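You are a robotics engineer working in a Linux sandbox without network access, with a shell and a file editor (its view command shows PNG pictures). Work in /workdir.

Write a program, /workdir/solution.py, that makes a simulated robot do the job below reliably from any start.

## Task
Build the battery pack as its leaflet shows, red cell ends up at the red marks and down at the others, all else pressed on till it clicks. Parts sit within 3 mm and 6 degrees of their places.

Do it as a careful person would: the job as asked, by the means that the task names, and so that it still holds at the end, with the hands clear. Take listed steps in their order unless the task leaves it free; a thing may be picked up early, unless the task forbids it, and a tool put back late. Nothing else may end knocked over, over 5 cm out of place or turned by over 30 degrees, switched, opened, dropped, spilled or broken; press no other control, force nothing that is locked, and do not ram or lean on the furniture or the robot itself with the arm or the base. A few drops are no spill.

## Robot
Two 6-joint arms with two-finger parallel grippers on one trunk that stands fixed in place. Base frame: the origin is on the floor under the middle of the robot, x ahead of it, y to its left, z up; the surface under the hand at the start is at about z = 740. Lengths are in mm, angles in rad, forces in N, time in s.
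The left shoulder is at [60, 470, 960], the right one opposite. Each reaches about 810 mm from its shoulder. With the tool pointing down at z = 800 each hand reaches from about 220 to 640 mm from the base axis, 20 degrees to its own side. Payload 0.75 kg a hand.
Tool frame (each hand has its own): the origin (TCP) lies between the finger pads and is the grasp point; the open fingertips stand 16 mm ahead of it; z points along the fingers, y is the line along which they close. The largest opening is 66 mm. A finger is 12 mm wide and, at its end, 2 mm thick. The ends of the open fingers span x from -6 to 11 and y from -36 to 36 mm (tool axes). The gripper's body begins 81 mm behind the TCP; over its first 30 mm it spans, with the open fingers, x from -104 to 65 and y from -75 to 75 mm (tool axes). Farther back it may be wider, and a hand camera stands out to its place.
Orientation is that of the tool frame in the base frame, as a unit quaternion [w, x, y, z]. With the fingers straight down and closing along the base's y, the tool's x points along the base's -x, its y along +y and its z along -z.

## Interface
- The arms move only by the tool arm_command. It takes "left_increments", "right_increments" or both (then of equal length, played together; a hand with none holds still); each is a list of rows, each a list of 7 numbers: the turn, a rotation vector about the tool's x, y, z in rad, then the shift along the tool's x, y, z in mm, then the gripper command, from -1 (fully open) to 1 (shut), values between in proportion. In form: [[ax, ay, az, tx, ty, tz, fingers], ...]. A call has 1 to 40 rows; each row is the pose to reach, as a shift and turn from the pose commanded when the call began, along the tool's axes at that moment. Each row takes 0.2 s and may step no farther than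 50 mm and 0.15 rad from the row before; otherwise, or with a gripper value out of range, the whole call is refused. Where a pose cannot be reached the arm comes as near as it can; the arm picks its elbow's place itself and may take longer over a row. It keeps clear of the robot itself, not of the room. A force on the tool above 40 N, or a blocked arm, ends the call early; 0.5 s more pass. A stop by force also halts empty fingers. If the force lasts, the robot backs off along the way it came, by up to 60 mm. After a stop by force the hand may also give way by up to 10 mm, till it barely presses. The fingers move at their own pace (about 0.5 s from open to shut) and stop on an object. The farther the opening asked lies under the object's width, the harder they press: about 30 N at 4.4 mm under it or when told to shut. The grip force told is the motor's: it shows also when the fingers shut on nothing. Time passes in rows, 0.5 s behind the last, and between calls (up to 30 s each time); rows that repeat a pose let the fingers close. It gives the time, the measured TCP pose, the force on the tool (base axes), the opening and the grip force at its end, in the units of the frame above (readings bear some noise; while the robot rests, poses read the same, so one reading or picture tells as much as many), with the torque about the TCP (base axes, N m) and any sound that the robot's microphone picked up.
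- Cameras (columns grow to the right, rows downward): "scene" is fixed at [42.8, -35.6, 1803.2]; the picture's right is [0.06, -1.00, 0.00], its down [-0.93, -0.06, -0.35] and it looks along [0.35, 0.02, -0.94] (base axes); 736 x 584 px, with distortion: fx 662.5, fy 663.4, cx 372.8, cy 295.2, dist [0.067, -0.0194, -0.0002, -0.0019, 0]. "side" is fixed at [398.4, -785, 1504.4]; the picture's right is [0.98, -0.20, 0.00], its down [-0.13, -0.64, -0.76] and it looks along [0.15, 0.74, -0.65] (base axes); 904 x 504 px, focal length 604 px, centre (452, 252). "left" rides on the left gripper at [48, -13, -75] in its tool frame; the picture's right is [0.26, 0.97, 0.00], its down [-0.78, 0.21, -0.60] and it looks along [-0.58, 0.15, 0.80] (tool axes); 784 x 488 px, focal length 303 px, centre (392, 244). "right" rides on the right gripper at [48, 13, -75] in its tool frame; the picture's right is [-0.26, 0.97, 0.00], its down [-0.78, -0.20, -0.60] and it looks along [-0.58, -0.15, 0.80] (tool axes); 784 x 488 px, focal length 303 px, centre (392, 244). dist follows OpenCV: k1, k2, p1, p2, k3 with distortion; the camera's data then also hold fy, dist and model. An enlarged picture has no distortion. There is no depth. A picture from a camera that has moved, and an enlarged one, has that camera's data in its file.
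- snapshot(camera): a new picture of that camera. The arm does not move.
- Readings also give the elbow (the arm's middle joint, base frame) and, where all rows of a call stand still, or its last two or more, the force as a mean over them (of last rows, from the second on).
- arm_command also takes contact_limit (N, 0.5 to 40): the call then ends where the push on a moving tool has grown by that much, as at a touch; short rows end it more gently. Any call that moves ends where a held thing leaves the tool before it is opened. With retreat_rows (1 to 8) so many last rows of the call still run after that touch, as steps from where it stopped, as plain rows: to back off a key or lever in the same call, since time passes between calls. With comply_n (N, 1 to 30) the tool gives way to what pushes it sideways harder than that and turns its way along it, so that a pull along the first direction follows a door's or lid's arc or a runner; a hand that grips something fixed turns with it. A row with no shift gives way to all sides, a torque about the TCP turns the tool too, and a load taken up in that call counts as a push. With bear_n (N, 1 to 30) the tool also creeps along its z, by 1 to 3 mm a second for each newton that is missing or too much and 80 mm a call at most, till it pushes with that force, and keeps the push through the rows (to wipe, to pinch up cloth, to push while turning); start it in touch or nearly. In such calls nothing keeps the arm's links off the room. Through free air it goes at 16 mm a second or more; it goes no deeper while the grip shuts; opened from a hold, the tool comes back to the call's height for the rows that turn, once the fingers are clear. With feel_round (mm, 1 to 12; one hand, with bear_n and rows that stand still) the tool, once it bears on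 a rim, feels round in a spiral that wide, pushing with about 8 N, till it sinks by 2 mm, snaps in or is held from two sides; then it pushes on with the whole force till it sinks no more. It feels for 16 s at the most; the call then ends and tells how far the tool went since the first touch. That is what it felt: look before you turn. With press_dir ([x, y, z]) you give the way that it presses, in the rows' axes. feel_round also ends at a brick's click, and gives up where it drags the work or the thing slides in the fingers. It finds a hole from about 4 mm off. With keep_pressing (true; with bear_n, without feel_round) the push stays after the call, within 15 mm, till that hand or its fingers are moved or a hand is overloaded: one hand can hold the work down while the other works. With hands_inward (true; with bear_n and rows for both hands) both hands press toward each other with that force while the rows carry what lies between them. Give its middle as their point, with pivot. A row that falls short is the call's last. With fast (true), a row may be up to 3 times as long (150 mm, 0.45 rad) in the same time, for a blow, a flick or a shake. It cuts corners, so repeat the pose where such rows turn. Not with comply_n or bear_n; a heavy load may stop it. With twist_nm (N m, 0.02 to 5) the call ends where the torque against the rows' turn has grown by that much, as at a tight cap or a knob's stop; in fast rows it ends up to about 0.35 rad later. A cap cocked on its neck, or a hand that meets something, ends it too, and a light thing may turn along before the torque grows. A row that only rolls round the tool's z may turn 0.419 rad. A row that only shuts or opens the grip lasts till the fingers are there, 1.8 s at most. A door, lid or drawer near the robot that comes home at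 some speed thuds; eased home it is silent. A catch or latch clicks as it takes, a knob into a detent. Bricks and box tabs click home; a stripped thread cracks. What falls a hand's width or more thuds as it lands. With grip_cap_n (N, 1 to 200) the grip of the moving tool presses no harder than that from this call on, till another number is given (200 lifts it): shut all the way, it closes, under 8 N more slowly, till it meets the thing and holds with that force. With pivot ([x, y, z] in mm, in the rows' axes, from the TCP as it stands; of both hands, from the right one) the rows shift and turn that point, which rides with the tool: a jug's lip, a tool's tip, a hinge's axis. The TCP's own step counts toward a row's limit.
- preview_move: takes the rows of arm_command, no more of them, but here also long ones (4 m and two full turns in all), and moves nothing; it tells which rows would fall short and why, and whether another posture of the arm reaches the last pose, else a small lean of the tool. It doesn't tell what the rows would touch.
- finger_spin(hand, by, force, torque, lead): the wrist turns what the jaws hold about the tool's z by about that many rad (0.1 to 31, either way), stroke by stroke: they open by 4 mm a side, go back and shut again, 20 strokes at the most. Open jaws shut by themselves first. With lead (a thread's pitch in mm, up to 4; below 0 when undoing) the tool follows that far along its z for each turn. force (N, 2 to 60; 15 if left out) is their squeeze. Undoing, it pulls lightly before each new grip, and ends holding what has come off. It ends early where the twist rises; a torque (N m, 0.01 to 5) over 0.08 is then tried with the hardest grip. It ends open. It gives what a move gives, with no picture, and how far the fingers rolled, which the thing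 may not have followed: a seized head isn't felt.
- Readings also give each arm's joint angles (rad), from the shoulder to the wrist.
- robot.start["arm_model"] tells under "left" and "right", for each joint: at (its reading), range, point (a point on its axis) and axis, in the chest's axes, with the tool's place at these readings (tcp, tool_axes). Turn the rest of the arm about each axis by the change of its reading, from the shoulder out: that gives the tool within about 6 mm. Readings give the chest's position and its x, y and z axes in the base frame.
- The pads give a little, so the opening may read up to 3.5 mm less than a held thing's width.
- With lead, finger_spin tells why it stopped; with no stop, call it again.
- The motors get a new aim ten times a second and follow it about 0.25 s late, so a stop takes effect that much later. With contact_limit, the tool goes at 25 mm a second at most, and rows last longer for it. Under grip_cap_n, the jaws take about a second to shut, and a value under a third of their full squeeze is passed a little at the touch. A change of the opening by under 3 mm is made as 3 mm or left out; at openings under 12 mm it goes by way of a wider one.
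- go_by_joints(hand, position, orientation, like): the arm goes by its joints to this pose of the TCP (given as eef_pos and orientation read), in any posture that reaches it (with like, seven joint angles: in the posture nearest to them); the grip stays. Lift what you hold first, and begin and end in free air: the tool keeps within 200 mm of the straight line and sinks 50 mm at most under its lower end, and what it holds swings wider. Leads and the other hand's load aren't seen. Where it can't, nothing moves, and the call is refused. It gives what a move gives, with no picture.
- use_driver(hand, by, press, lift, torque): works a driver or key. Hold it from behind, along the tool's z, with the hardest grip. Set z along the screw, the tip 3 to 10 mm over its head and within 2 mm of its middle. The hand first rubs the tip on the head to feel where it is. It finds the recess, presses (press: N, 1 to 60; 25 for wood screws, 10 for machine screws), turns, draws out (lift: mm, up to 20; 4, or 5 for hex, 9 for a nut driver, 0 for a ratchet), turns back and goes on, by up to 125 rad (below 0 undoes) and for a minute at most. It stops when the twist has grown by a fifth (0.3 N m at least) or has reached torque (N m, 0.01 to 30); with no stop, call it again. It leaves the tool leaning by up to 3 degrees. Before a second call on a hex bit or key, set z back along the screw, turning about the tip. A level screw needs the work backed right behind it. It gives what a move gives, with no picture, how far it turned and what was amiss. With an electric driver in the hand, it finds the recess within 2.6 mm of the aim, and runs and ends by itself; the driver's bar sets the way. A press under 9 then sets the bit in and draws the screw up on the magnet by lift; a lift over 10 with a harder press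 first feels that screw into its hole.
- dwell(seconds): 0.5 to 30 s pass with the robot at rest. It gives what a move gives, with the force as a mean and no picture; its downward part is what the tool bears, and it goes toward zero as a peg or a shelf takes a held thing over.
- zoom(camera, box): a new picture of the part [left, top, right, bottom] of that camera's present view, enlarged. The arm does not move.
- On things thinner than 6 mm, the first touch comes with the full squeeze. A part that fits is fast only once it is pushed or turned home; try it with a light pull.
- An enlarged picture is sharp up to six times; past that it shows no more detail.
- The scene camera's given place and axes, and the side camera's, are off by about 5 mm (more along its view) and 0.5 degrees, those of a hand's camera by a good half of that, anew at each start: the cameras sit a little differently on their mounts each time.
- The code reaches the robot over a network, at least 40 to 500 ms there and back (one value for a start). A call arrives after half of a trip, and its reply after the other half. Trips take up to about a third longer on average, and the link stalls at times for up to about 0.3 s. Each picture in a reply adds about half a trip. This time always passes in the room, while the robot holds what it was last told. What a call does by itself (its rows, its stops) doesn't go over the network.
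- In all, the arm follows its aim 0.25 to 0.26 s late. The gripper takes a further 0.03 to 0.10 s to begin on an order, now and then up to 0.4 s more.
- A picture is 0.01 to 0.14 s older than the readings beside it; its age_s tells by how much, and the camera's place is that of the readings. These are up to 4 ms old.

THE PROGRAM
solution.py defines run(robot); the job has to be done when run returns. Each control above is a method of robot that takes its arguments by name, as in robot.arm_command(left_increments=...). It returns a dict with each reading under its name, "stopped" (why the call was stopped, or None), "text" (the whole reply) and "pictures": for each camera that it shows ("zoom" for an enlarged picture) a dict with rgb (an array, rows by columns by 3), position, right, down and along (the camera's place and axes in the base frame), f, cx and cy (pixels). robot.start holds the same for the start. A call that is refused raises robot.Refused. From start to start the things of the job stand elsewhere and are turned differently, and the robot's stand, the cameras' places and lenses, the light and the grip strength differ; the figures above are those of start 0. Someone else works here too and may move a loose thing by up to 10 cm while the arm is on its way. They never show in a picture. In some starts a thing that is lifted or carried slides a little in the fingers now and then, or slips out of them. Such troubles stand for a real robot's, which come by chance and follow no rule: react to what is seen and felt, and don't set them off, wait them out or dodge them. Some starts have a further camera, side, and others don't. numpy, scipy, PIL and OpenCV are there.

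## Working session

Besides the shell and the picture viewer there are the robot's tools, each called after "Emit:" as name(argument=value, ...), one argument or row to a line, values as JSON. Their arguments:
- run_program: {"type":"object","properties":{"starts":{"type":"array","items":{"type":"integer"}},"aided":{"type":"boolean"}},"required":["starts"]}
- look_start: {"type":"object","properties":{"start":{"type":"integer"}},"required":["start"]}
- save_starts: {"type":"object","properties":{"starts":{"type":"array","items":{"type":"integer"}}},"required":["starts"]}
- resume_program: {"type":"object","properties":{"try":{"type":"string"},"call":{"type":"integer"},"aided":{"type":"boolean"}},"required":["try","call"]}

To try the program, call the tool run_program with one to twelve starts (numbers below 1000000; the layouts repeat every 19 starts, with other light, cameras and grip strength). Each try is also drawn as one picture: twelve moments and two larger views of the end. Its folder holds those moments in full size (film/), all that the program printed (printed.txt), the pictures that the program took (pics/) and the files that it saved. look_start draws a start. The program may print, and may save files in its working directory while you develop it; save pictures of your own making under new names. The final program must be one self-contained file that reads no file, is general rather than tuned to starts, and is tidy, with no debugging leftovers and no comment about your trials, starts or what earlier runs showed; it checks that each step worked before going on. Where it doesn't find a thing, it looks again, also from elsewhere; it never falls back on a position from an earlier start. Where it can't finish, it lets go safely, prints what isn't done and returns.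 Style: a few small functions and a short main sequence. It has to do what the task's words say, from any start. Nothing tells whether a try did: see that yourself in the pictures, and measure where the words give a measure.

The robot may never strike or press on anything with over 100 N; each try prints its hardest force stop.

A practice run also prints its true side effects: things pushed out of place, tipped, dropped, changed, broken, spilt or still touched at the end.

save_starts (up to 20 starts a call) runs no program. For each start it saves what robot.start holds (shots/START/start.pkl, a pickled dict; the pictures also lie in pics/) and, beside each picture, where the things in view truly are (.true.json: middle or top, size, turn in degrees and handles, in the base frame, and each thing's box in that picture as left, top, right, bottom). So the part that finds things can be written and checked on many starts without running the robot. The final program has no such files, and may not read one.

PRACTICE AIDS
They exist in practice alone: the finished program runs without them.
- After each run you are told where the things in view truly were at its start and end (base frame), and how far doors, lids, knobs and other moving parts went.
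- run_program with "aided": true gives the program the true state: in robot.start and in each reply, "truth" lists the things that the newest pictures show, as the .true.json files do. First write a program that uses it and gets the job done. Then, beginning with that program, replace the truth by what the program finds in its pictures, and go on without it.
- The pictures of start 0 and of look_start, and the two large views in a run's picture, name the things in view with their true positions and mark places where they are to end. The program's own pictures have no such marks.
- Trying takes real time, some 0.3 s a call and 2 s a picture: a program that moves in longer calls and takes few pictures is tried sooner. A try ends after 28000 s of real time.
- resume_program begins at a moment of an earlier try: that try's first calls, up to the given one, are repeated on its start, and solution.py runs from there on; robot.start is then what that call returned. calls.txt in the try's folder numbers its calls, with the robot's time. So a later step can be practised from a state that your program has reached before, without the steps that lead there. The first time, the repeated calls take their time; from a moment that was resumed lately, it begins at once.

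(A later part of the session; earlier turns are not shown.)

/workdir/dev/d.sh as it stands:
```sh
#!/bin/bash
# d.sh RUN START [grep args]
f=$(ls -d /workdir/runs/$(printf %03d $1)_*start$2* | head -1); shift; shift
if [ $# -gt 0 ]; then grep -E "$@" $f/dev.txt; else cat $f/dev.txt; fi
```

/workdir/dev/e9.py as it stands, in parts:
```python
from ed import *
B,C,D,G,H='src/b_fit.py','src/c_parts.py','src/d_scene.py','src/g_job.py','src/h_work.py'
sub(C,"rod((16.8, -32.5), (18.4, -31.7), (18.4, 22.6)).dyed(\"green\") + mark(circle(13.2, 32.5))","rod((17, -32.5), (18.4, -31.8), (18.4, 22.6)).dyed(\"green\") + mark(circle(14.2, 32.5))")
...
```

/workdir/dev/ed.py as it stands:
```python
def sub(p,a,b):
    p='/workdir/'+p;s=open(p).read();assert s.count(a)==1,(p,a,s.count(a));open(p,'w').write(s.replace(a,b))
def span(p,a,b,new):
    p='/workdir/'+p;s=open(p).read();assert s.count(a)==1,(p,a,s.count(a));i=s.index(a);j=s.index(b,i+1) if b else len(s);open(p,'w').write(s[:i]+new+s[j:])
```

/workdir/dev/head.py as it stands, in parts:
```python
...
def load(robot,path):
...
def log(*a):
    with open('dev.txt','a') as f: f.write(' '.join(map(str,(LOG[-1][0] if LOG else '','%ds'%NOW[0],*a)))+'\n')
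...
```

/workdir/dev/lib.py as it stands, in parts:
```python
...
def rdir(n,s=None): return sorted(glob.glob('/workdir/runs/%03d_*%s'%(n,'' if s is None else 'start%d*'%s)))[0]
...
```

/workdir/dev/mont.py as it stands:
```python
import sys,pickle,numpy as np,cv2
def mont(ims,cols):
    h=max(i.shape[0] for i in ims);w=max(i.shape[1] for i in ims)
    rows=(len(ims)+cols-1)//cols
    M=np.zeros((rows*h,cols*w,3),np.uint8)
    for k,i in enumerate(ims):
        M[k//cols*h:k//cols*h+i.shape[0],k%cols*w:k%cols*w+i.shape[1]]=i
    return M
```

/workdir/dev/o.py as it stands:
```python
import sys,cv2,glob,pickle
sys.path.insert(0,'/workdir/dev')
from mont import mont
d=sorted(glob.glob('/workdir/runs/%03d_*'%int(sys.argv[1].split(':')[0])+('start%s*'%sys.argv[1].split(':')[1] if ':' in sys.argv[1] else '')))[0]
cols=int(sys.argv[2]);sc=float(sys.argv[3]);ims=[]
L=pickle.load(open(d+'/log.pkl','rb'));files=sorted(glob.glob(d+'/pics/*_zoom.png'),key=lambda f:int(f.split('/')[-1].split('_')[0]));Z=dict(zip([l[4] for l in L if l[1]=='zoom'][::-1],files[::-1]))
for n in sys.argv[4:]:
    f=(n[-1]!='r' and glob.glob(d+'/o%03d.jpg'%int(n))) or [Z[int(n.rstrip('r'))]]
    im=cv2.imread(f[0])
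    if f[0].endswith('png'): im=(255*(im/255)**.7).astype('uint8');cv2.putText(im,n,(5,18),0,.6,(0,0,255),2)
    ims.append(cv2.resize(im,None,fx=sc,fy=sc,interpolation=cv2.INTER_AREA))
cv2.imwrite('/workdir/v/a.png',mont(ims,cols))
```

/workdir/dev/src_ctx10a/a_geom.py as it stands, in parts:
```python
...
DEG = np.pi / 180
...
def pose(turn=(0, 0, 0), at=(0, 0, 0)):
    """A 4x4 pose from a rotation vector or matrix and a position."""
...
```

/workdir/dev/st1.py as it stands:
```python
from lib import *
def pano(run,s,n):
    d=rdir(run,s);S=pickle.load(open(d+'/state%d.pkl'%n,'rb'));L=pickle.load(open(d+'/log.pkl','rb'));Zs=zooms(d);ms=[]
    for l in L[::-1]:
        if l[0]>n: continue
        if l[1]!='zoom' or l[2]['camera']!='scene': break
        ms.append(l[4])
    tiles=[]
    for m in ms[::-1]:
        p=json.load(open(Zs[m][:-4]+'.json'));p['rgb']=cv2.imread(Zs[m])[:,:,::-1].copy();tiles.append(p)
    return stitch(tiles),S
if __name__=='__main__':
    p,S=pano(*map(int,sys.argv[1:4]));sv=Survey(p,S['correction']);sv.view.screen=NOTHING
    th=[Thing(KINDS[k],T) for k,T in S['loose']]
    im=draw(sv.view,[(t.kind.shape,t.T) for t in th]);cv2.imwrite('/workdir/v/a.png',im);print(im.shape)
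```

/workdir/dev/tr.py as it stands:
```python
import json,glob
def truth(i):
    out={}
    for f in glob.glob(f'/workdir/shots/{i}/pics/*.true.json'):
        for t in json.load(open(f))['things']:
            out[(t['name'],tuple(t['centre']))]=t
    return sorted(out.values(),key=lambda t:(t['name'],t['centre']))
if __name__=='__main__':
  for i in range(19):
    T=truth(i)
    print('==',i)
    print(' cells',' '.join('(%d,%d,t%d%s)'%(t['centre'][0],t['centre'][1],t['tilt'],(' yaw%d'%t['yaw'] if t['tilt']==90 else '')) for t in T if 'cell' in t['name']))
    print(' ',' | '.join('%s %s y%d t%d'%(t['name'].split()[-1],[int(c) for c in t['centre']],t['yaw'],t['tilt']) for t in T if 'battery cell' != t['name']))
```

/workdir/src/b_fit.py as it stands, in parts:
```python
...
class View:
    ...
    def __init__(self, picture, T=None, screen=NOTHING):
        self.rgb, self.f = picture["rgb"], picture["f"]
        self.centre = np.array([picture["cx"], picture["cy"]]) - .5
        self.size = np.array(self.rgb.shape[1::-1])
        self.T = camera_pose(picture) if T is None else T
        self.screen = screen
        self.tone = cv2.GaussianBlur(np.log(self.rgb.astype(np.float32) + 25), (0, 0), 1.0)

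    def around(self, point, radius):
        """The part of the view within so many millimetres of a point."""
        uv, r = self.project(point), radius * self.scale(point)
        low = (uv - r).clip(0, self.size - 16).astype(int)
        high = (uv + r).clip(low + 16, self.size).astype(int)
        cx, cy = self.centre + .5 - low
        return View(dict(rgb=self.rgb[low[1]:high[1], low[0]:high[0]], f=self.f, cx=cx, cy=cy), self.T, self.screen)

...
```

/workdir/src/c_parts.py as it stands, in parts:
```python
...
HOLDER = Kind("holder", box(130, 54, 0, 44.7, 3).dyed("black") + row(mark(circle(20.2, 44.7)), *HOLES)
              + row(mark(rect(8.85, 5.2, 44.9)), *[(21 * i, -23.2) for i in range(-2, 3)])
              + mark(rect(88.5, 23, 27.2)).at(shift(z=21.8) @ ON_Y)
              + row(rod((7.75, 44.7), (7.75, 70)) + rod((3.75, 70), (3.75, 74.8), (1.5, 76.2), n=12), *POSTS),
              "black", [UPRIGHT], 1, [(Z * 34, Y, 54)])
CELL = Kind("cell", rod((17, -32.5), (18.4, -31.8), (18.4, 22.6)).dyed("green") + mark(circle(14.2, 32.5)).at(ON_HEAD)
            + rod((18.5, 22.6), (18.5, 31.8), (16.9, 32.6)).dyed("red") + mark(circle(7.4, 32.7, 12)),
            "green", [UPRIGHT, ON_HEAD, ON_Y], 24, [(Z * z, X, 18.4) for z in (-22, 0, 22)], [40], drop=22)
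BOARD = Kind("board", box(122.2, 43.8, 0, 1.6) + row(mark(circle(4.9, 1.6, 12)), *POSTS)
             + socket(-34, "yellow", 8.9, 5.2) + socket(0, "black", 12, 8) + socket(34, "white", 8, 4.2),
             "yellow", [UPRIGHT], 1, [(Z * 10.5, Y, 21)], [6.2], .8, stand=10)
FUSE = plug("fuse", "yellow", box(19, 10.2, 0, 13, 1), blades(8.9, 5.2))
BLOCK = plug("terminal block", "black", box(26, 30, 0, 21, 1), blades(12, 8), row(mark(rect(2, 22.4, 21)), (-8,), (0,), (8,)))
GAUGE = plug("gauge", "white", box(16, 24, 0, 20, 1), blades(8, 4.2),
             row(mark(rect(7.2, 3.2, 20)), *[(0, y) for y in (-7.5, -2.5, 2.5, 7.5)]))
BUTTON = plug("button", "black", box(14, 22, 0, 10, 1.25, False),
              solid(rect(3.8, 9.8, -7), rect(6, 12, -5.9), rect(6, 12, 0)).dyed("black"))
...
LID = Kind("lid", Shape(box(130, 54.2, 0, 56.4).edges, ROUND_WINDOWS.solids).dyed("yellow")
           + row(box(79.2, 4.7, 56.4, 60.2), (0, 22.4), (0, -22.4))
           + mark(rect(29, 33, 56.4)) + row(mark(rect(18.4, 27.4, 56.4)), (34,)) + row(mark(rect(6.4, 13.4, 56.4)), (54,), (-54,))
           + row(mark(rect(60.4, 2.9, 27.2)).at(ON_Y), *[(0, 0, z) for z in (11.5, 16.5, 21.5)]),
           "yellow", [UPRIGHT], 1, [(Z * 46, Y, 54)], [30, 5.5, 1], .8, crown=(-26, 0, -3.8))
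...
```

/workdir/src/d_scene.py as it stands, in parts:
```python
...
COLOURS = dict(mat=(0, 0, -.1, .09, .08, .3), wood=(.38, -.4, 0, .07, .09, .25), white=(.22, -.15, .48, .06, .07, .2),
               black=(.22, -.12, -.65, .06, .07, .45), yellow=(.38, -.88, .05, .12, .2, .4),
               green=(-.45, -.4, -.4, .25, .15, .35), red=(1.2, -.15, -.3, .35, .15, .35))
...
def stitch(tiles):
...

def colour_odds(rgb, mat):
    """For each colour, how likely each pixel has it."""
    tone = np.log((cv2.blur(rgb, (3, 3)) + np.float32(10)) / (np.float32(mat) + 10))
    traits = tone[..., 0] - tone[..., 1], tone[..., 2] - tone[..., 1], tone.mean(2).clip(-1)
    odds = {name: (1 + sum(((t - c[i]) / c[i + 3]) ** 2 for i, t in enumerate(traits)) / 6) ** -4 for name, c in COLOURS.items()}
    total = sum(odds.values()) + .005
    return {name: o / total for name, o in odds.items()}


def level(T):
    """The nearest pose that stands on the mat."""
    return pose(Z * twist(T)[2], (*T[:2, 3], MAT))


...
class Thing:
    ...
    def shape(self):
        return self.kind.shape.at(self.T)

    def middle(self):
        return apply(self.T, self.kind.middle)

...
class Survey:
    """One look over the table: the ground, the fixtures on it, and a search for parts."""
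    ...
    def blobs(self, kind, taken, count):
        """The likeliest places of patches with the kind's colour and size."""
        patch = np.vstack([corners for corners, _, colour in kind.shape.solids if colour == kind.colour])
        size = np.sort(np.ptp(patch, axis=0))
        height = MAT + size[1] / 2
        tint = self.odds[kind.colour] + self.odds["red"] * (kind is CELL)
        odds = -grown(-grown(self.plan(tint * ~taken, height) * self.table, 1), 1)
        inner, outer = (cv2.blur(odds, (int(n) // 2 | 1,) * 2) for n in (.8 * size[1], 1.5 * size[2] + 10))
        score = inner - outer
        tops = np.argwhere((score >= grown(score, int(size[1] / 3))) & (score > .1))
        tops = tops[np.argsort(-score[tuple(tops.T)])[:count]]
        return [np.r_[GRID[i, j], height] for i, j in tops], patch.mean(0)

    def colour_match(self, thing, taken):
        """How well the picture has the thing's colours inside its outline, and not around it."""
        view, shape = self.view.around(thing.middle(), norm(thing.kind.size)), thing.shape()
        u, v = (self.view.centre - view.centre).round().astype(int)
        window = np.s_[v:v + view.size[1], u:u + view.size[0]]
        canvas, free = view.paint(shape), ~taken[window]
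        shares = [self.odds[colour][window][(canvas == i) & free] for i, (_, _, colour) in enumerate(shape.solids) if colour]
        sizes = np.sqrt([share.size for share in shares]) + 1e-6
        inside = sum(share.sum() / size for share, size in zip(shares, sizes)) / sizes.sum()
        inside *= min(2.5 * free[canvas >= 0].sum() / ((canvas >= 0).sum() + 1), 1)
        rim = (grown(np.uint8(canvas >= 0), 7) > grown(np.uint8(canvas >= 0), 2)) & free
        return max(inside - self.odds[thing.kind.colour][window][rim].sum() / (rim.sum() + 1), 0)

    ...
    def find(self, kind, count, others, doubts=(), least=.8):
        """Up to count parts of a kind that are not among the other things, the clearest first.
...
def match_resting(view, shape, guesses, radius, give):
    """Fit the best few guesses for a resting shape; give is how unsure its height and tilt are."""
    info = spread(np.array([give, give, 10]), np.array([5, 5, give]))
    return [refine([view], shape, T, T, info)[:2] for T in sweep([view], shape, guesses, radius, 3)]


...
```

```bash
cd /workdir; for s in 70 63; do ls runs/032_start$s | tr '\n' ' '; echo; cat runs/032_start$s/printed.txt | tail -5; tail -3 runs/032_start$s/dev.txt | cut -c1-250; tail -3 runs/032_start$s/calls.txt | cut -c1-200; done; free -m; dmesg 2>/dev/null | tail -5; cat /sys/fs/cgroup/memory.max /sys/fs/cgroup/memory.events /sys/fs/cgroup/memory.peak 2>/dev/null; df -h /workdir | tail -1; du -sh runs
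```

```text
calls.txt dev.txt film film.png pics printed.txt solution.py 
79 111s CALIBRATED [ 0.7  0.6 -0.3 -3.2  2.8 -1.  -0.1  0.2  0.2 -0.6 -3.  -3.5] [ 0.5 -0.   0.4 -0.8  0.4 -3.6  0.2 -0.1 -0.2  1.8 -2.1 -2. ] [  0.    0.  -89.9] [505.  -26.8 751. ]
94 123.8 s zoom
95 124.6 s zoom
96 125.4 s zoom
calls.txt dev.txt film film.png pics printed.txt solution.py 
77 111s CALIBRATED [-1.   0.2  0.1 -0.6  0.9 -0.9 -0.  -0.  -0.   1.5  0.2  1.3] [ 0.7  0.2 -0.4  1.7 -3.  -2.1  0.2  0.2  0.1  2.4  1.2  1.1] [  0.    0.  -89.2] [516.4 -19.9 751. ]
88 120.5 s zoom
89 120.9 s zoom
90 121.3 s zoom
               total        used        free      shared  buff/cache   available
Mem:            3984         293        3755          13         121        3691
Swap:              0           0           0
/dev/vda        252G  7.3G   74G   9% /
5.6G	runs
```

```bash
cd /workdir/dev && cat t3.py | cut -c1-260; cat sv.py | head -20 | cut -c1-220; ls ../runs/032_start70/pics | tail -22 | tr '\n' ' '; python -c "
import cv2,glob
for f in sorted(glob.glob('/workdir/runs/032_start70/pics/*.png'))[-2:]: print(f,cv2.imread(f).shape)"
```

```text
from sv import *
from tr import truth
from st1 import pano
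def check(name,p,lay,corr=np.eye(4),full=True):
    t=time.time();S=Survey(p,corr);things=[];line=name;sc={}
    ex=S.examine
    def spy(*a):
        r=ex(*a);sc[r[1].tobytes()]=r[0];return r
    S.examine=spy
    for kind,n in((HOLDER,1),(LID,1),(BOARD,1),(CELL,10),(BLOCK,1),(FUSE,1),(GAUGE,1),(BUTTON,2)):
        f=S.find(kind,n+(kind is not HOLDER),things);things+=f[:n];s=[sc[x.T.tobytes()] for x in f]
        line+=' %s%s %.2f%s'%(kind.name[:2],'' if len(f)>=n else 'MISSING',min(s[:n] or [0]),'(%.2f)'%s[n] if len(s)>n else '')
    T=truth(lay);b=[t for t in T if 'board' in t['name']][0]['centre'];d=things[0].T[:3,3]-(514,b[1]+190,751)
    for t in T:
        c=[x for x in things if x.kind.name.split()[-1]==t['name'].split()[-1]]
        if not c: continue
        x=min(c,key=lambda x:norm(x.middle()-d-t['centre']));e=x.middle()-d-t['centre'];tilt=np.degrees(np.arccos(x.T[2,2].clip(-1,1)))
        yaw=np.degrees(np.arctan2(x.T[1,0],x.T[0,0]))
        if norm(e)>12 or abs(tilt-t['tilt'])>10 or (t['tilt']==0 and x.kind is not CELL and abs((yaw-t['yaw']+10)%(360/len(x.kind.turns))-10)>5): line+=' | %s %.0f t%d'%(t['name'].split()[-1],norm(e),tilt)
    print(line[:220],flush=True)
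for a in sys.argv[1:]:
    if ':' in a:
        run,s=map(int,a.split(':'));n=min(int(f.split('state')[1][:-4]) for f in glob.glob(rdir(run,s)+'/state*.pkl'));check(a,pano(run,s,n)[0],s%19)
    else: check(a,stitch(tiles(int(a))),int(a)%19)
from lib import *
def tiles(s):
    d=sorted(glob.glob('/workdir/runs/*_start%d'%s))[0];out=[]
    for f in sorted(glob.glob(d+'/pics/*_zoom.png')):
        p=json.load(open(f[:-4]+'.json'));p['rgb']=cv2.imread(f)[:,:,::-1].copy();out.append(p)
    return out
def stitch_old(ps):
    f=ps[0]['f'];H,W=ps[0]['rgb'].shape[:2]
    lo=np.min([[-p['cx']*f/p['f'],-p['cy']*f/p['f']] for p in ps],0);hi=np.max([[(W-p['cx'])*f/p['f'],(H-p['cy'])*f/p['f']] for p in ps],0)
    size=(hi-lo).astype(int);rgb=np.zeros((size[1],size[0],3),np.uint8)
    for p in ps:
        k=f/p['f'];M=np.array([[k,0,-lo[0]-.5-k*(p['cx']-.5)],[0,k,-lo[1]-.5-k*(p['cy']-.5)]])
        cv2.warpAffine(p['rgb'],M,tuple(size),rgb,cv2.INTER_LINEAR,cv2.BORDER_TRANSPARENT)
    return dict(ps[0],rgb=rgb,cx=-lo[0],cy=-lo[1])
def plan(v,z=751,k=1.):
    xs=np.arange(740,220,-1/k);ys=np.arange(450,-450,-1/k);P=np.stack(np.broadcast_arrays(xs[:,None],ys[None],z),-1)
    return cv2.remap(v.rgb,v.project(P).astype(np.float32),None,cv2.INTER_LINEAR)
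if __name__=='__main__':
    ps=tiles(19)
    for p in ps[:5]: print({k:v for k,v in p.items() if k!='rgb'})
103_zoom.json 103_zoom.png 104_zoom.json 104_zoom.png 106_zoom.json 106_zoom.png 107_zoom.json 107_zoom.png 108_zoom.json 108_zoom.png 109_zoom.json 109_zoom.png 110_zoom.json 110_zoom.png 111_zoom.json 111_zoom.png 112_zoom.json 112_zoom.png 113_zoom.json 113_zoom.png 115_zoom.json 115_zoom.png /workdir/runs/032_start70/pics/113_zoom.png (582, 736, 3)
/workdir/runs/032_start70/pics/115_zoom.png (582, 736, 3)
```

```bash
cd /workdir/dev && cat st1.py | head -12 | cut -c1-240; cat > v5.py <<'E'
from lib import *
import resource,tracemalloc
def rss(t): print(t,resource.getrusage(resource.RUSAGE_SELF).ru_maxrss//1024,'MB peak',flush=True)
rss('import')
d=rdir(32,70);fs=sorted(glob.glob(d+'/pics/*_zoom.png'),key=lambda f:int(f.split('/')[-1].split('_')[0]))
L=[]
for f in fs:
    p=json.load(open(f[:-4]+'.json'));p['rgb']=cv2.imread(f)[:,:,::-1].copy()
    if p['position'][2]>1500: L.append(p)
L=L[len(L)//2:];p=stitch(L);print(len(L),p['rgb'].shape);rss('stitch')
S=Survey(p,np.eye(4));rss('survey')
h=S.find(HOLDER,1,[]);rss('holder')
S2=Survey(p,np.eye(4));rss('survey2')
T=level(h[0].T);view=S2.view.around(h[0].middle(),200);turned=[T@pose(Z*a*DEG) for a in range(-45,46,5)]
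match_resting(view,HOLDER.shape,turned,120,1);rss('pack')
things=h
for kind,n in((LID,1),(BOARD,1),(CELL,10),(BLOCK,1),(FUSE,1),(GAUGE,1),(BUTTON,2)):
    things+=S2.find(kind,n,things);rss(kind.name)
E
OMP_NUM_THREADS=1 timeout 500 python v5.py
```

```text
from lib import *
def pano(run,s,n):
    d=rdir(run,s);S=pickle.load(open(d+'/state%d.pkl'%n,'rb'));L=pickle.load(open(d+'/log.pkl','rb'));Zs=zooms(d);ms=[]
    for l in L[::-1]:
        if l[0]>n: continue
        if l[1]!='zoom' or l[2]['camera']!='scene': break
        ms.append(l[4])
    tiles=[]
    for m in ms[::-1]:
        p=json.load(open(Zs[m][:-4]+'.json'));p['rgb']=cv2.imread(Zs[m])[:,:,::-1].copy();tiles.append(p)
    return stitch(tiles),S
if __name__=='__main__':
import 101 MB peak
16 (2001, 2306, 3)
stitch 142 MB peak
survey 566 MB peak
holder 566 MB peak
survey2 762 MB peak
pack 762 MB peak
lid 762 MB peak
board 762 MB peak
cell 762 MB peak
terminal block 762 MB peak
fuse 762 MB peak
gauge 762 MB peak
button 762 MB peak
```

```bash
cd /workdir/dev && cat > e10.py <<'E'
from ed import *
B,C,D,G,H='src/b_fit.py','src/c_parts.py','src/d_scene.py','src/g_job.py','src/h_work.py'
sub(B,'''        self.tone = cv2.GaussianBlur(np.log(self.rgb.astype(np.float32) + 25), (0, 0), 1.0)
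''','''
    @functools.cached_property
    def tone(self):
        return cv2.GaussianBlur(np.log(self.rgb.astype(np.float32) + 25), (0, 0), 1.0)
''')
span(D,"def colour_odds(","def level(",'''def colour_odds(rgb, mat):
    """For each colour, how likely each pixel has it."""
    middles, spreads = np.split(np.float32(list(COLOURS.values()))[..., None], 2, 1)
    odds = np.empty((len(COLOURS),) + rgb.shape[:2], np.float16)
    for i, line in enumerate(cv2.blur(rgb, (3, 3))):
        r, g, b = np.log((line + np.float32(10)) / np.float32(mat + 10)).T
        traits = np.array([r - g, b - g, ((r + g + b) / 3).clip(-1)])
        likely = (1 + (((traits - middles) / spreads) ** 2).sum(1) / 6) ** -4
        odds[:, i] = likely / (likely.sum(0) + .005)
    return dict(zip(COLOURS, odds))


''')
sub(D,'tint = self.odds[kind.colour] + self.odds["red"] * (kind is CELL)','tint = np.float32(self.odds[kind.colour]) + np.float32(self.odds["red"]) * (kind is CELL)')
sub(D,"inside = sum(share.sum() / size","inside = sum(share.sum(dtype=float) / size")
sub(D,"[window][rim].sum() / (rim.sum() + 1), 0)","[window][rim].sum(dtype=float) / (rim.sum() + 1), 0)")
E
python e10.py; OMP_NUM_THREADS=1 timeout 500 python v5.py | paste -sd' '; OMP_NUM_THREADS=1 timeout 400 python t3.py 19 30 32:61; cd ..; bash d.sh 32 61 'SETBACK|locate fuse|TAKEN (fuse|holder)|LAID|STOCK|SEARCH|PUSHED|stopped|heard' | cut -c1-220 | head -24
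```

```text
import 101 MB peak 16 (2001, 2306, 3) stitch 142 MB peak survey 233 MB peak holder 293 MB peak survey2 297 MB peak pack 376 MB peak lid 376 MB peak board 376 MB peak cell 376 MB peak terminal block 376 MB peak fuse 376 MB peak gauge 376 MB peak button 376 MB peak
19 ho 1.56 li 1.46 bo 1.42 ce 1.14 te 1.39 fu 1.55 ga 1.26(0.92) bu 1.32 | gauge 15 t90
30 ho 1.54 li 1.23 bo 1.40 ce 1.12 te 1.23 fu 1.64 ga 1.57 buMISSING 1.22 | button 14 t0
32:61 ho 1.56 li 1.42 bo 1.44 ce 1.09 te 1.38 fu 1.71 ga 1.77(0.90) bu 1.32(0.94)
91 99s STOCK holder [  0.    0.  -89.7] [511.9 -29.5 751. ] li[ 547 -290  783] bo[ 468 -220  770] ce[396 112 784] ce[458 209 784] ce[496 140 784] ce[557 141 784] ce[556 236 784] ce[519 192 784] ce[556 285 783] ce[495 285
110 161s TAKEN holder right relay 4.7 w 54 53.2 lean30 head90 camup tiltY0 [512. -29. 751.] -> lean30 head-60 camup tiltY0 [ 386. -100.  751.] tip [-1.9 -0.  29.7]
130 190s LAID holder [385.7 -99.4 789.1]
171 252s LAID cell [361.7  54.3 783.6]
174 259s   locate fuse q0.73 [615.6  24.6 755.3] moved [ 0.4 -1.7  1.4  0.8 -1.1 -0.8] [177]
188 282s take SETBACK the fuse is not in the fingers
188 282s clear_the_back SETBACK the fuse is not in the fingers
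206 293s STOCK holder [  0.   0. 120.] [385.7 -99.4 751. ] li[ 547 -290  783] bo[ 468 -220  770] ce[396 112 784] ce[458 209 784] ce[496 140 784] ce[557 141 784] ce[556 236 784] ce[519 192 784] ce[556 285 783] ce[495 285 
224 336s TAKEN holder right final 6.7 w 54 53.2 lean30 head-60 camup tiltY-0 [386. -99. 751.] -> lean30 head90 camup tiltY-0 [512. -29. 751.] tip [-2.3 -0.  28.3]
245 366s LAID holder [513.1 -27.8 789.1]
829 1191s    heard  snap
842 1212s   locate fuse q0.68 [678.5 -33.5 745.8] moved [ 1.6 -0.9 -0.  -1.8 -0.5  0.7] [858]
842 1212s take SETBACK the fuse is out of reach
842 1212s fit SETBACK the fuse is out of reach
861 1229s STOCK holder [  0.    0.  -88.6] [519.6 -26.7 751. ] li[ 547 -290  783] te[434 -55 765] fu[680 -33 745] ga[429  20 759] bu[329 -12 758] bu[ 340 -312  758]
864 1244s   locate fuse q0.67 [678.9 -33.6 745.8] moved [ 1.5 -1.1  0.  -1.5 -0.6  0.7] [880]
864 1244s take SETBACK the fuse is out of reach
864 1244s fit SETBACK the fuse is out of reach
882 1258s STOCK holder [ -0.    0.  -88.6] [519.6 -26.7 751. ] li[ 547 -290  783] te[434 -55 765] fu[680 -33 745] ga[429  20 759] bu[330 -11 758] bu[ 340 -312  758]
886 1276s   locate fuse q0.67 [679.  -33.3 745.7] moved [ 1.3 -1.  -0.1 -1.3 -0.3  0.6] [902]
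886 1276s take SETBACK the fuse is out of reach
886 1276s fit SETBACK the fuse is out of reach
904 1291s STOCK holder [  0.    0.  -88.6] [519.6 -26.7 751. ] li[ 547 -290  783] te[434 -55 765] fu[680 -33 745] ga[429  20 759] bu[330 -11 758] bu[ 340 -312  758]
908 1307s   locate fuse q0.66 [678.5 -33.2 745.6] moved [ 1.6 -1.   0.2 -1.8 -0.2  0.5] [924]
```

```bash
cd /workdir && bash d.sh 32 61 | awk '$1>=171 && $1<=206' | cut -c1-200; python - <<'E'
import pickle,numpy as np
L=pickle.load(open('/workdir/runs/032_start61/log.pkl','rb'))
for l in L:
    if 174<=l[0]<=189:
        r=l[3]
        h='left' if 'left_increments' in l[2] or l[2].get('hand')=='left' else 'right'
        print(l[0],l[4],l[1],h,r.get(h+'_eef_pos'),r.get(h+'_orientation'),r.get(h+'_width'),r.get(h+'_ft_force'),r.get('heard'))
E
awk '$1>=174 && $1<=189' runs/032_start61/sink.txt
```

```text
171 252s LAID cell [361.7  54.3 783.6]
174 259s   locate fuse q0.73 [615.6  24.6 755.3] moved [ 0.4 -1.7  1.4  0.8 -1.1 -0.8] [177]
179 273s    lower 4 [0.5 0.6 0.5] [  1.8   2.  -27. ] [-0.4, -2.0, 3.8]
187 281s    lower 7 [0.6 0.6 0.3] [ 0.7 -0.1  1.9] [-7.2, 6.7, 4.1]
188 282s take SETBACK the fuse is not in the fingers
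188 282s clear_the_back SETBACK the fuse is not in the fingers
206 293s STOCK holder [  0.   0. 120.] [385.7 -99.4 751. ] li[ 547 -290  783] bo[ 468 -220  770] ce[396 112 784] ce[458 209 784] ce[496 140 784] ce[557 141 784] ce[556 236 784] ce[519 192 784] ce[556 
174 177 zoom right None None None None None
175 178 arm_command left [605.9, 25.6, 843.6] [0.384, 0.232, 0.89, -0.087] 32.8 [-1.1, 0.0, 3.2] None
176 179 arm_command left [606.1, 22.7, 824.2] [0.394, 0.235, 0.884, -0.093] 32.8 [1.4, -1.0, 2.8] None
177 180 arm_command left [604.2, 22.4, 803.9] [0.392, 0.236, 0.885, -0.09] 32.8 [-1.5, 2.5, 2.0] None
178 181 arm_command left [605.1, 19.5, 802.2] [0.4, 0.236, 0.88, -0.097] 32.8 [1.8, -0.8, 3.8] None
179 182 arm_command left [604.1, 20.1, 798.8] [0.398, 0.237, 0.881, -0.096] 32.8 [-0.4, -2.0, 3.8] None
180 183 zoom right None None None None None
181 184 arm_command left [604.0, 24.1, 789.1] [0.39, 0.238, 0.885, -0.095] 32.8 [-2.7, 2.2, 2.9] None
182 185 arm_command left [602.4, 25.3, 779.9] [0.385, 0.238, 0.887, -0.094] 32.8 [-7.4, 7.5, 4.2] None
183 186 arm_command left [604.0, 22.0, 782.1] [0.394, 0.239, 0.882, -0.101] 32.8 [-4.6, 5.2, 4.9] None
184 187 arm_command left [604.2, 21.8, 780.8] [0.394, 0.239, 0.881, -0.102] 32.8 [-3.7, 3.3, 3.8] None
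185 188 arm_command left [604.4, 23.6, 775.7] [0.395, 0.237, 0.882, -0.099] 32.8 [-7.1, 8.6, 3.9] None
186 189 arm_command left [604.6, 24.0, 774.9] [0.394, 0.237, 0.883, -0.098] 32.8 [-6.6, 5.0, 4.8] None
187 190 arm_command left [603.6, 22.9, 771.5] [0.392, 0.24, 0.882, -0.101] 32.8 [-7.2, 6.7, 4.1] None
188 191 arm_command left [604.1, 22.9, 771.7] [0.393, 0.239, 0.882, -0.102] 0.0 [-5.0, 6.0, 1.7] None
189 192 arm_command left [604.3, 23.5, 771.7] [0.393, 0.239, 0.882, -0.1] 14.0 [0.7, 0.3, 0.7] None
176 [-0.6 -1.2 -0.3] [  1.1  -3.2 -71.3] drop 20.0 R F [1.4, -1.0, 2.8] 
177 [0.2 0.1 0.2] [  0.2  -0.4 -52.2] drop 17.4 R F [-1.5, 2.5, 2.0] 
178 [-0.3 -0.1  0.1] [  2.   -0.3 -31.9] drop 3.9 R F [1.8, -0.8, 3.8] 
179 [0.7 0.8 0.5] [  0.7   2.7 -30.4] drop 3.0 R F [-0.4, -2.0, 3.8] 
181 [ 0.4  1.3 -0.2] [  0.1   2.6 -25.4] drop 8.5 R F [-2.7, 2.2, 2.9] 
182 [-0.   0.3 -0.1] [  0.6  -1.4 -15.6] drop 5.2  F [-7.4, 7.5, 4.2] 
183 [-0.3 -0.2 -0.2] [ 2.3 -2.7 -6.3] drop 2.1  F [-4.6, 5.2, 4.9] 
184 [0.7 0.8 0.2] [ 0.3  0.8 -8.7] drop 2.9  F [-3.7, 3.3, 3.8] 
185 [0.8 0.8 0.3] [ 0.1  1.  -7.4] drop 2.5  F [-7.1, 8.6, 3.9] 
186 [ 0.6  0.9 -0.1] [-0.2 -0.9 -2.4] drop 2.0  F [-6.6, 5.0, 4.8] 
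187 [ 0.4  0.8 -0.2] [-0.4 -1.4 -1.5] drop 2.0  F [-7.2, 6.7, 4.1] 
```

```bash
cd /workdir && python dev/o.py 32:61 2 0.8 177 183r 858
```

```text
(no output)
```

View /workdir/v/a.png

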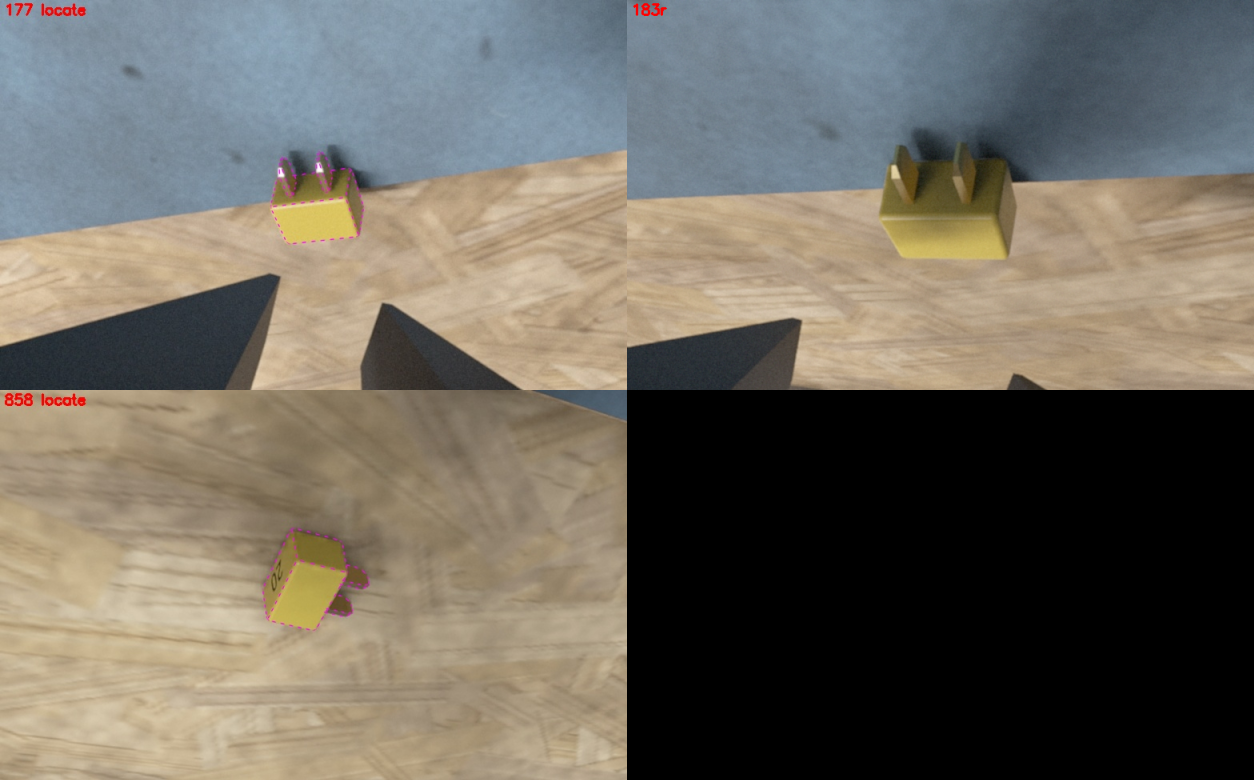

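```bash
cd /workdir/dev && cat p7.py | cut -c1-250; cd ..; for s in 58 66 76; do echo == $s; bash d.sh 32 $s | grep -B7 -E '(take|insert|descend|confirm|inspect) SETBACK' | grep -v 'fit SETBACK' | cut -c1-190 | awk '!s[$0]++' | head -34; done
```

```text
from p1 import *
import io,contextlib
class Sim(Job):
    line=''
    def take(s,choose):
        p=choose()
        if p.score==NEVER: raise Setback('never '+p.thing.kind.name)
        return p
    def lay_down(s,p): s.line+=' %s%s%.1f(%d,%d)'%(p.thing.kind.name[:2],p.arm.hand[0].upper(),p.score,*p.end[:2,3]);p.thing.T=p.end
    def insert(s,p):
        p.arm.link.reply=dict(p.arm.link.reply,**{p.arm.hand+'_width':p.width});L=s.lookouts(p.arm,p.tool(),p.thing,p.end);h=[np.degrees(np.arctan2(T[1,2],T[0,2])) for T in L]
        if p.score<2.5: s.line+=' %s%s%.1f'%(p.thing.kind.name[:2],p.arm.hand[0].upper(),p.score)+('[%d,%d]'%tuple(h) if abs(h[0]-h[1])<30 else '')
        p.thing.T=p.end;s.loose.remove(p.thing);s.built.append(p.thing)
for s in map(int,sys.argv[1:]):
    job=world(s);job.__class__=Sim;job.site=job.holder.T;job.failed=[];t0=time.time()
    try:
        job.clear_the_back();job.line+=' |'
        for kind,seat in STEPS: job.fit(kind,seat)
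    except Setback as e: job.line+=' FAIL %s'%e
    print('%d:'%(s%19),job.line,'(%.0fs)'%(time.time()-t0),flush=True)
== 58
806 1229s   sight q0.70 part [-0.4  0.4  0.  -0.   0.1  0.5] pack [-0.  -0.   0.5 -0.5  0.1  0.4] [813, 812]
806 1229s   inspect [-0.3 -0.4 -0.4] [0.1 0.5 0.1]
806 1229s BUILT 11 board
812 1241s   locate fuse q0.90 [274.9  19.9 744.7] moved [-0.2  0.3  0.5  0.2 -1.5 -0.3] [819]
817 1250s    lower 4 [-0.1 -0.   0.1] [ -0.8   0.6 -28.1] [0.4, -0.2, 2.6]
824 1258s    lower 6 [-0.4  1.2  0.1] [ 0.3  0.4 -0.4] [1.3, 2.5, 1.9]
827 1262s !! stopped arm_command stopped in row 2 (right hand): the held thing left the tool; the commanded pose is now the measured one 
827 1262s take SETBACK the fuse is not in the fingers
--
999 1515s   inspect [ 0.5 -1.2  0.5] [-0.1  0.2  0.4]
999 1515s BUILT 13 terminal block
1004 1527s   locate gauge q0.84 [386.3  -3.3 755.7] moved [ 0.8 -1.2  0.2  0.1 -1.1 -3.3] [1012]
1009 1536s    lower 4 [ 0.1 -0.1  0.2] [ -0.4   0.4 -27.8] [-5.8, -6.1, 2.5]
1017 1545s    lower 7 [-0.9  0.3  0.3] [-0.5 -1.6  0.7] [2.3, 3.0, 1.1]
1020 1551s TAKEN gauge right final 4.8 w 24.0 23.0 lean14 head138 camup tiltY0 [382.   2. 759.] -> lean75 head87 camdn tiltY0 [501. -63. 833.] tip [ 5.9 -0.   7.9]
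1026 1560s   sight q0.67 part [-1.7 -0.3 -2.2  0.5 -0.5 -0.3] pack [-0.   0.1 -0.   0.5  1.1  0.3] [1034, 1033]
1026 1560s insert SETBACK the gauge has slid too far in the fingers
1242 1887s   inspect [-0.5 -1.3 -2.3] [ 0.2 -0.4  1.2]
1255 1910s    lower 7 [ 0.2  0.  -0.1] [-0.3  0.7  0.1] [-0.2, 0.4, 3.6]
1268 1925s    press 13 F 34.6 miss [-0.7 -0.5 -0.3] [ 0.7  0.6 -7.6]
1271 1930s   PUSHED right lean30 head61 camup tiltY-1
1275 1934s   plugs [0.1 2.3] lid [-0.3 -1.4 -1.6] [ 0.3 -0.5  1.3]
1275 1934s   sight q0.65 part [-1.3  0.3 -2.  -0.7  0.4  1.2] pack [-0.  -0.  -0.5 -0.3 -0.1 -0. ] [1285, 1284]
1275 1934s   inspect [-0.3 -1.4 -1.6] [ 0.3 -0.5  1.3]
1275 1934s confirm SETBACK the lid does not go home
1275 1934s insert SETBACK the lid does not go home
== 66
74 102s CALIBRATED [-0.7 -0.2  0.1  2.2 -0.4 -3.2  0.   0.2  0.1  3.   2.5  1.1] [ 0.8  0.3 -0.2 -2.5 -0.1  0.9 -0.2  0.2  0.2  0.1  0.6 -7.4] [  0.    0.  -89.8] [510.7 -32.1 751. ]
87 102s STOCK holder [  0.    0.  -89.8] [510.7 -32.1 751. ] li[ 568 -318  782] bo[ 466 -223  769] ce[472  60 784] ce[618 109 773] ce[496 137 784] ce[495 185 784] ce[459 237 784] ce[654 224 
92 118s   locate cell q0.74 [471.9  60.1 784.1] moved [ 0.1  0.  -1.1  0.1 -0.2  0.6] [92]
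96 125s    lower 3 [ 0.   0.1 -0. ] [  0.1   0.7 -27.1] [0.3, 1.3, 2.7]
104 133s    lower 7 [-0.2  0.1 -0.1] [0.  0.2 0.1] [0.7, -1.3, 2.9]
107 139s !! stopped arm_command stopped in row 6 (right hand): the held thing left the tool; the commanded pose is now the measured one 
107 139s take SETBACK the cell is not in the fingers
== 76
354 446s   inspect [-0.2  0.1 -1.3] [ 0.  -0.7  0.7]
354 446s BUILT 3 cell
359 456s   locate cell q0.86 [495.7  96.5 783.6] moved [-0.4  1.6  0.5 -0.7 -0.7  0.1] [363]
363 461s    lower 3 [ 0.3 -0.1 -0.1] [  0.1   0.7 -25.3] [-3.6, -3.5, 2.8]
370 467s    lower 6 [ 0.1 -0.   0. ] [-0.1  0.8 -0.1] [-4.0, -4.8, 2.1]
373 473s TAKEN cell right final 5.6 w 18.4 16.8 lean46 head58 camdn tiltY-1 [496.  97. 783.] -> lean45 head1 camdn tiltY0 [523. -21. 788.] tip [ 0.   3.  18.3]
380 481s sight SETBACK the holder is not where it was
380 481s insert SETBACK the holder is not where it was
```

```bash
cd /workdir; bash d.sh 32 58 | awk '$1>=1130 && $1<=1420' | grep -vE '   lower [345] |fit SET' | cut -c1-170; echo; bash d.sh 32 76 | awk '$1>=380 && $1<=425' | grep -E 'STOCK|LAID|TAKEN|SETB' | cut -c1-120
```

```text
1135 1721s    lower 6 [0.6 0.5 0.1] [ 0.1 -0.  -0.6] [-1.7, 0.3, 3.0]
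1138 1727s TAKEN lid right final 7.0 w 54 53.4 lean30 head89 camup tiltY0 [ 557. -220.  751.] -> lean30 head87 camup tiltY0 [503. -29. 795.] tip [-2.5  0.  42.1]
1150 1744s   sight q0.77 part [ 0.   1.5  0.   0.3 -0.6 -0.5] pack [-0.1 -0.4 -0.1  0.7  0.6 -2.1] [1159, 1155, 1158]
1158 1759s   sight q0.78 part [-0.1  0.5  0.1 -0.2  0.2 -0.1] pack [ 0.3 -0.5  0.1  0.1  0.6  1.8] [1167, 1163, 1166]
1160 1768s    lower 2 [ 1.3 -1.7  0.2] [  1.1   0.3 -28.3] [3.4, 2.5, 0.5]
1162 1770s    lower 2 [ 0.7 -0.7 -0.3] [ -0.5  -0.1 -16. ] [-0.1, 1.1, 3.1]
1163 1770s refused go_by_joints it found no way there; nothing moved
1168 1777s   plugs [ 1.4 -1.1] lid [-0.9 -0.4  0.4] [-1.4 -1.  12.8]
1168 1777s   sight q0.65 part [ 0.  -0.2 -0.   0.  -0.  -0.4] pack [-0.4 -0.3 -0.2  1.2 -1.7  0.5] [1178, 1172, 1177]
1183 1801s    lower 10 [ 0.7 -0.5 -0.5] [-0.3 -0.9 -0.9] [1.2, 0.4, 9.3]
1185 1801s   plugs [ 2.7 -0.9] lid [-0.7 -1.9 -0.1] [ 0.2 -0.7  1.8]
1185 1801s   sight q0.67 part [-1.1  0.2 -0.4  0.5 -0.4  0.3] pack [ 0.2 -0.   0.3  1.4  0.1 -0.6] [1195, 1194]
1197 1821s    press 12 F 33.0 miss [ 2.  -0.8  1.3] [-0.2 -1.6 -0.9]
1203 1827s   plugs [ 2.2 -0.8] lid [-1.4 -1.3 -1.1] [-0.3 -1.4  2.3]
1203 1827s   sight q0.69 part [-1.4  1.6 -1.2 -0.7  1.2  2.2] pack [-0.1  0.1 -0.1 -0.1  0.  -0.1] [1213, 1212]
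1210 1840s   plugs [ 2.2 -0.2] lid [-1.2 -1.5 -1.2] [ 0.1 -1.4  2.4]
1210 1840s   sight q0.74 part [-1.4  1.4 -1.2 -0.6  1.   1.4] pack [ 0.1  0.1 -0.   0.1  0.3 -0.9] [1220, 1216, 1219]
1210 1840s   inspect [-1.2 -1.5 -1.2] [ 0.1 -1.4  2.4]
1221 1862s    lower 6 [ 0.4 -0.7  0.2] [ 1.1  0.6 -1.3] [-3.1, -3.1, 2.3]
1235 1879s    press 14 F 34.7 miss [-0.2  0.3  0.3] [-0.3 -0.2 -8.2]
1238 1884s   PUSHED right lean30 head60 camup tiltY0
1242 1887s   plugs [-0.3  2. ] lid [-0.5 -1.3 -2.3] [ 0.2 -0.4  1.2]
1242 1887s   sight q0.65 part [-1.3  1.6 -1.3 -0.6  1.2  2.5] pack [ 0.   1.   0.9 -1.1  0.7  1.3] [1252, 1251]
1242 1887s   inspect [-0.5 -1.3 -2.3] [ 0.2 -0.4  1.2]
1255 1910s    lower 7 [ 0.2  0.  -0.1] [-0.3  0.7  0.1] [-0.2, 0.4, 3.6]
1268 1925s    press 13 F 34.6 miss [-0.7 -0.5 -0.3] [ 0.7  0.6 -7.6]
1271 1930s   PUSHED right lean30 head61 camup tiltY-1
1275 1934s   plugs [0.1 2.3] lid [-0.3 -1.4 -1.6] [ 0.3 -0.5  1.3]
1275 1934s   sight q0.65 part [-1.3  0.3 -2.  -0.7  0.4  1.2] pack [-0.  -0.  -0.5 -0.3 -0.1 -0. ] [1285, 1284]
1275 1934s   inspect [-0.3 -1.4 -1.6] [ 0.3 -0.5  1.3]
1275 1934s confirm SETBACK the lid does not go home
1275 1934s insert SETBACK the lid does not go home
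1289 1947s STOCK holder [  0.    0.  -92.3] [504.6 -28.6 751. ] li[504 -28 827] bu[405 -93 758] bu[349 -65 758]
1292 1961s   locate lid q0.72 [505.8 -28.4 827.1] moved [-0.4 -2.8  0.1  1.6 -0.3  0.6] [1302]
1295 1966s    lower 2 [ 0.1 -0.2  0. ] [  0.1  -0.2 -26.1] [-6.0, -4.4, 1.6]
1302 1974s    lower 6 [-0.2 -0.1  0.2] [0.4 0.2 0.8] [2.5, 2.6, 2.6]
1305 1980s TAKEN lid right relay -2.0 w 54 53.1 lean29 head87 camup tiltY-0 [504. -29. 796.] -> lean30 head0 camup tiltY-0 [374.  -4. 751.] tip [-2.3  0.  40.7]
1305 1980s refused go_by_joints it found no way there; nothing moved
1307 1984s refused go_by_joints it found no way there; nothing moved
1323 2007s    lower 12 [ 0.2  0.9 -1.1] [-1.9 -1.4  0.9] [-2.5, -4.1, 7.6]
1327 2016s LAID lid [376.1  -2.7 781.1]
1331 2020s   locate lid q0.75 [375.9  -2.7 778.9] moved [ 1.  -0.1 -0.  -0.1 -0.  -2.2] [1343]
1345 2039s    lower 8 [-1.1  0.5 -1. ] [-0.2 -0.5 -0.1] [-1.0, -0.1, 3.3]
1348 2045s TAKEN lid right final 7.0 w 54 53.1 lean31 head0 camup tiltY-0 [376.  -3. 751.] -> lean31 head88 camup tiltY-0 [505. -29. 795.] tip [-2.7  0.  41.5]
1348 2045s refused go_by_joints it found no way there; nothing moved
1350 2049s refused go_by_joints it found no way there; nothing moved
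1361 2065s   sight q0.77 part [-0.3 -0.2 -0.8  0.7 -2.   0.3] pack [-0.1 -0.5 -0.3 -0.1 -0.1 -1.4] [1375, 1371, 1374]
1369 2081s   sight q0.78 part [-0.   0.2  0.   0.   0.3 -0.2] pack [-0.1 -0.6 -0.1  0.2 -0.1  1.5] [1383, 1379, 1382]
1375 2093s    lower 6 [ 0.7 -1.7  0.3] [ -0.9   1.  -27.3] [-6.5, -4.7, 1.4]
1377 2096s    lower 2 [ 0.6 -1.1 -0.5] [  0.7   0.8 -14.5] [0.8, 0.0, 1.6]
1382 2101s   plugs [1.8 0. ] lid [-1.2 -0.9  0.5] [ 0.9 -2.8 11.9]
1382 2101s   sight q0.67 part [ 0.1 -0.2 -0.1 -0.1  0.1  0.1] pack [ 0.1 -0.1 -0.2  1.7 -0.1  0.6] [1396, 1392, 1395]
1389 2116s    lower 7 [ 0.6 -0.4 -0.1] [ 0.4  0.1 -4.8] [-9.3, -6.3, -0.5]
1394 2119s   plugs [ 0.5 -0.1] lid [ 1.3 -1.3 -0.4] [0.8 1.  0.7]
1394 2119s   sight q0.68 part [-0.1 -0.4  0.1  0.5 -0.1  0. ] pack [ 0.4  1.6  0.8 -1.7  0.2 -0. ] [1408, 1407]
1399 2130s    heard  snap
1400 2131s    press 6 F 15.0 miss [0.6 1.2 1. ] [-0.8  0.1  2. ]
1406 2138s   plugs [ 0.8 -0.1] lid [ 0.  -0.6 -0.9] [ 0.4  1.1 -0.8]
1406 2138s   sight q0.69 part [-0.7 -0.6 -0.8  0.5  0.  -1. ] pack [-0.  -0.6  0.1 -0.2  0.1 -0.1] [1420, 1419]
1406 2138s   inspect [ 0.  -0.6 -0.9] [ 0.4  1.1 -0.8]
1406 2138s BUILT 15 lid
1413 2155s   locate button q0.74 [347.9 -64.7 755.3] moved [-0.4  0.6 -0.2 -1.5  0.4 -2.7] [1427]

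380 481s sight SETBACK the holder is not where it was
380 481s insert SETBACK the holder is not where it was
380 481s fit SETBACK the holder is not where it was
405 517s LAID cell [ 399.9 -110.9  783.5]
420 521s STOCK holder [ -0.    0.  -89.1] [512.9 -20.8 751. ] li[ 476 -331  778] bo[ 472 -214  768] ce[ 399 -113  784] c
```

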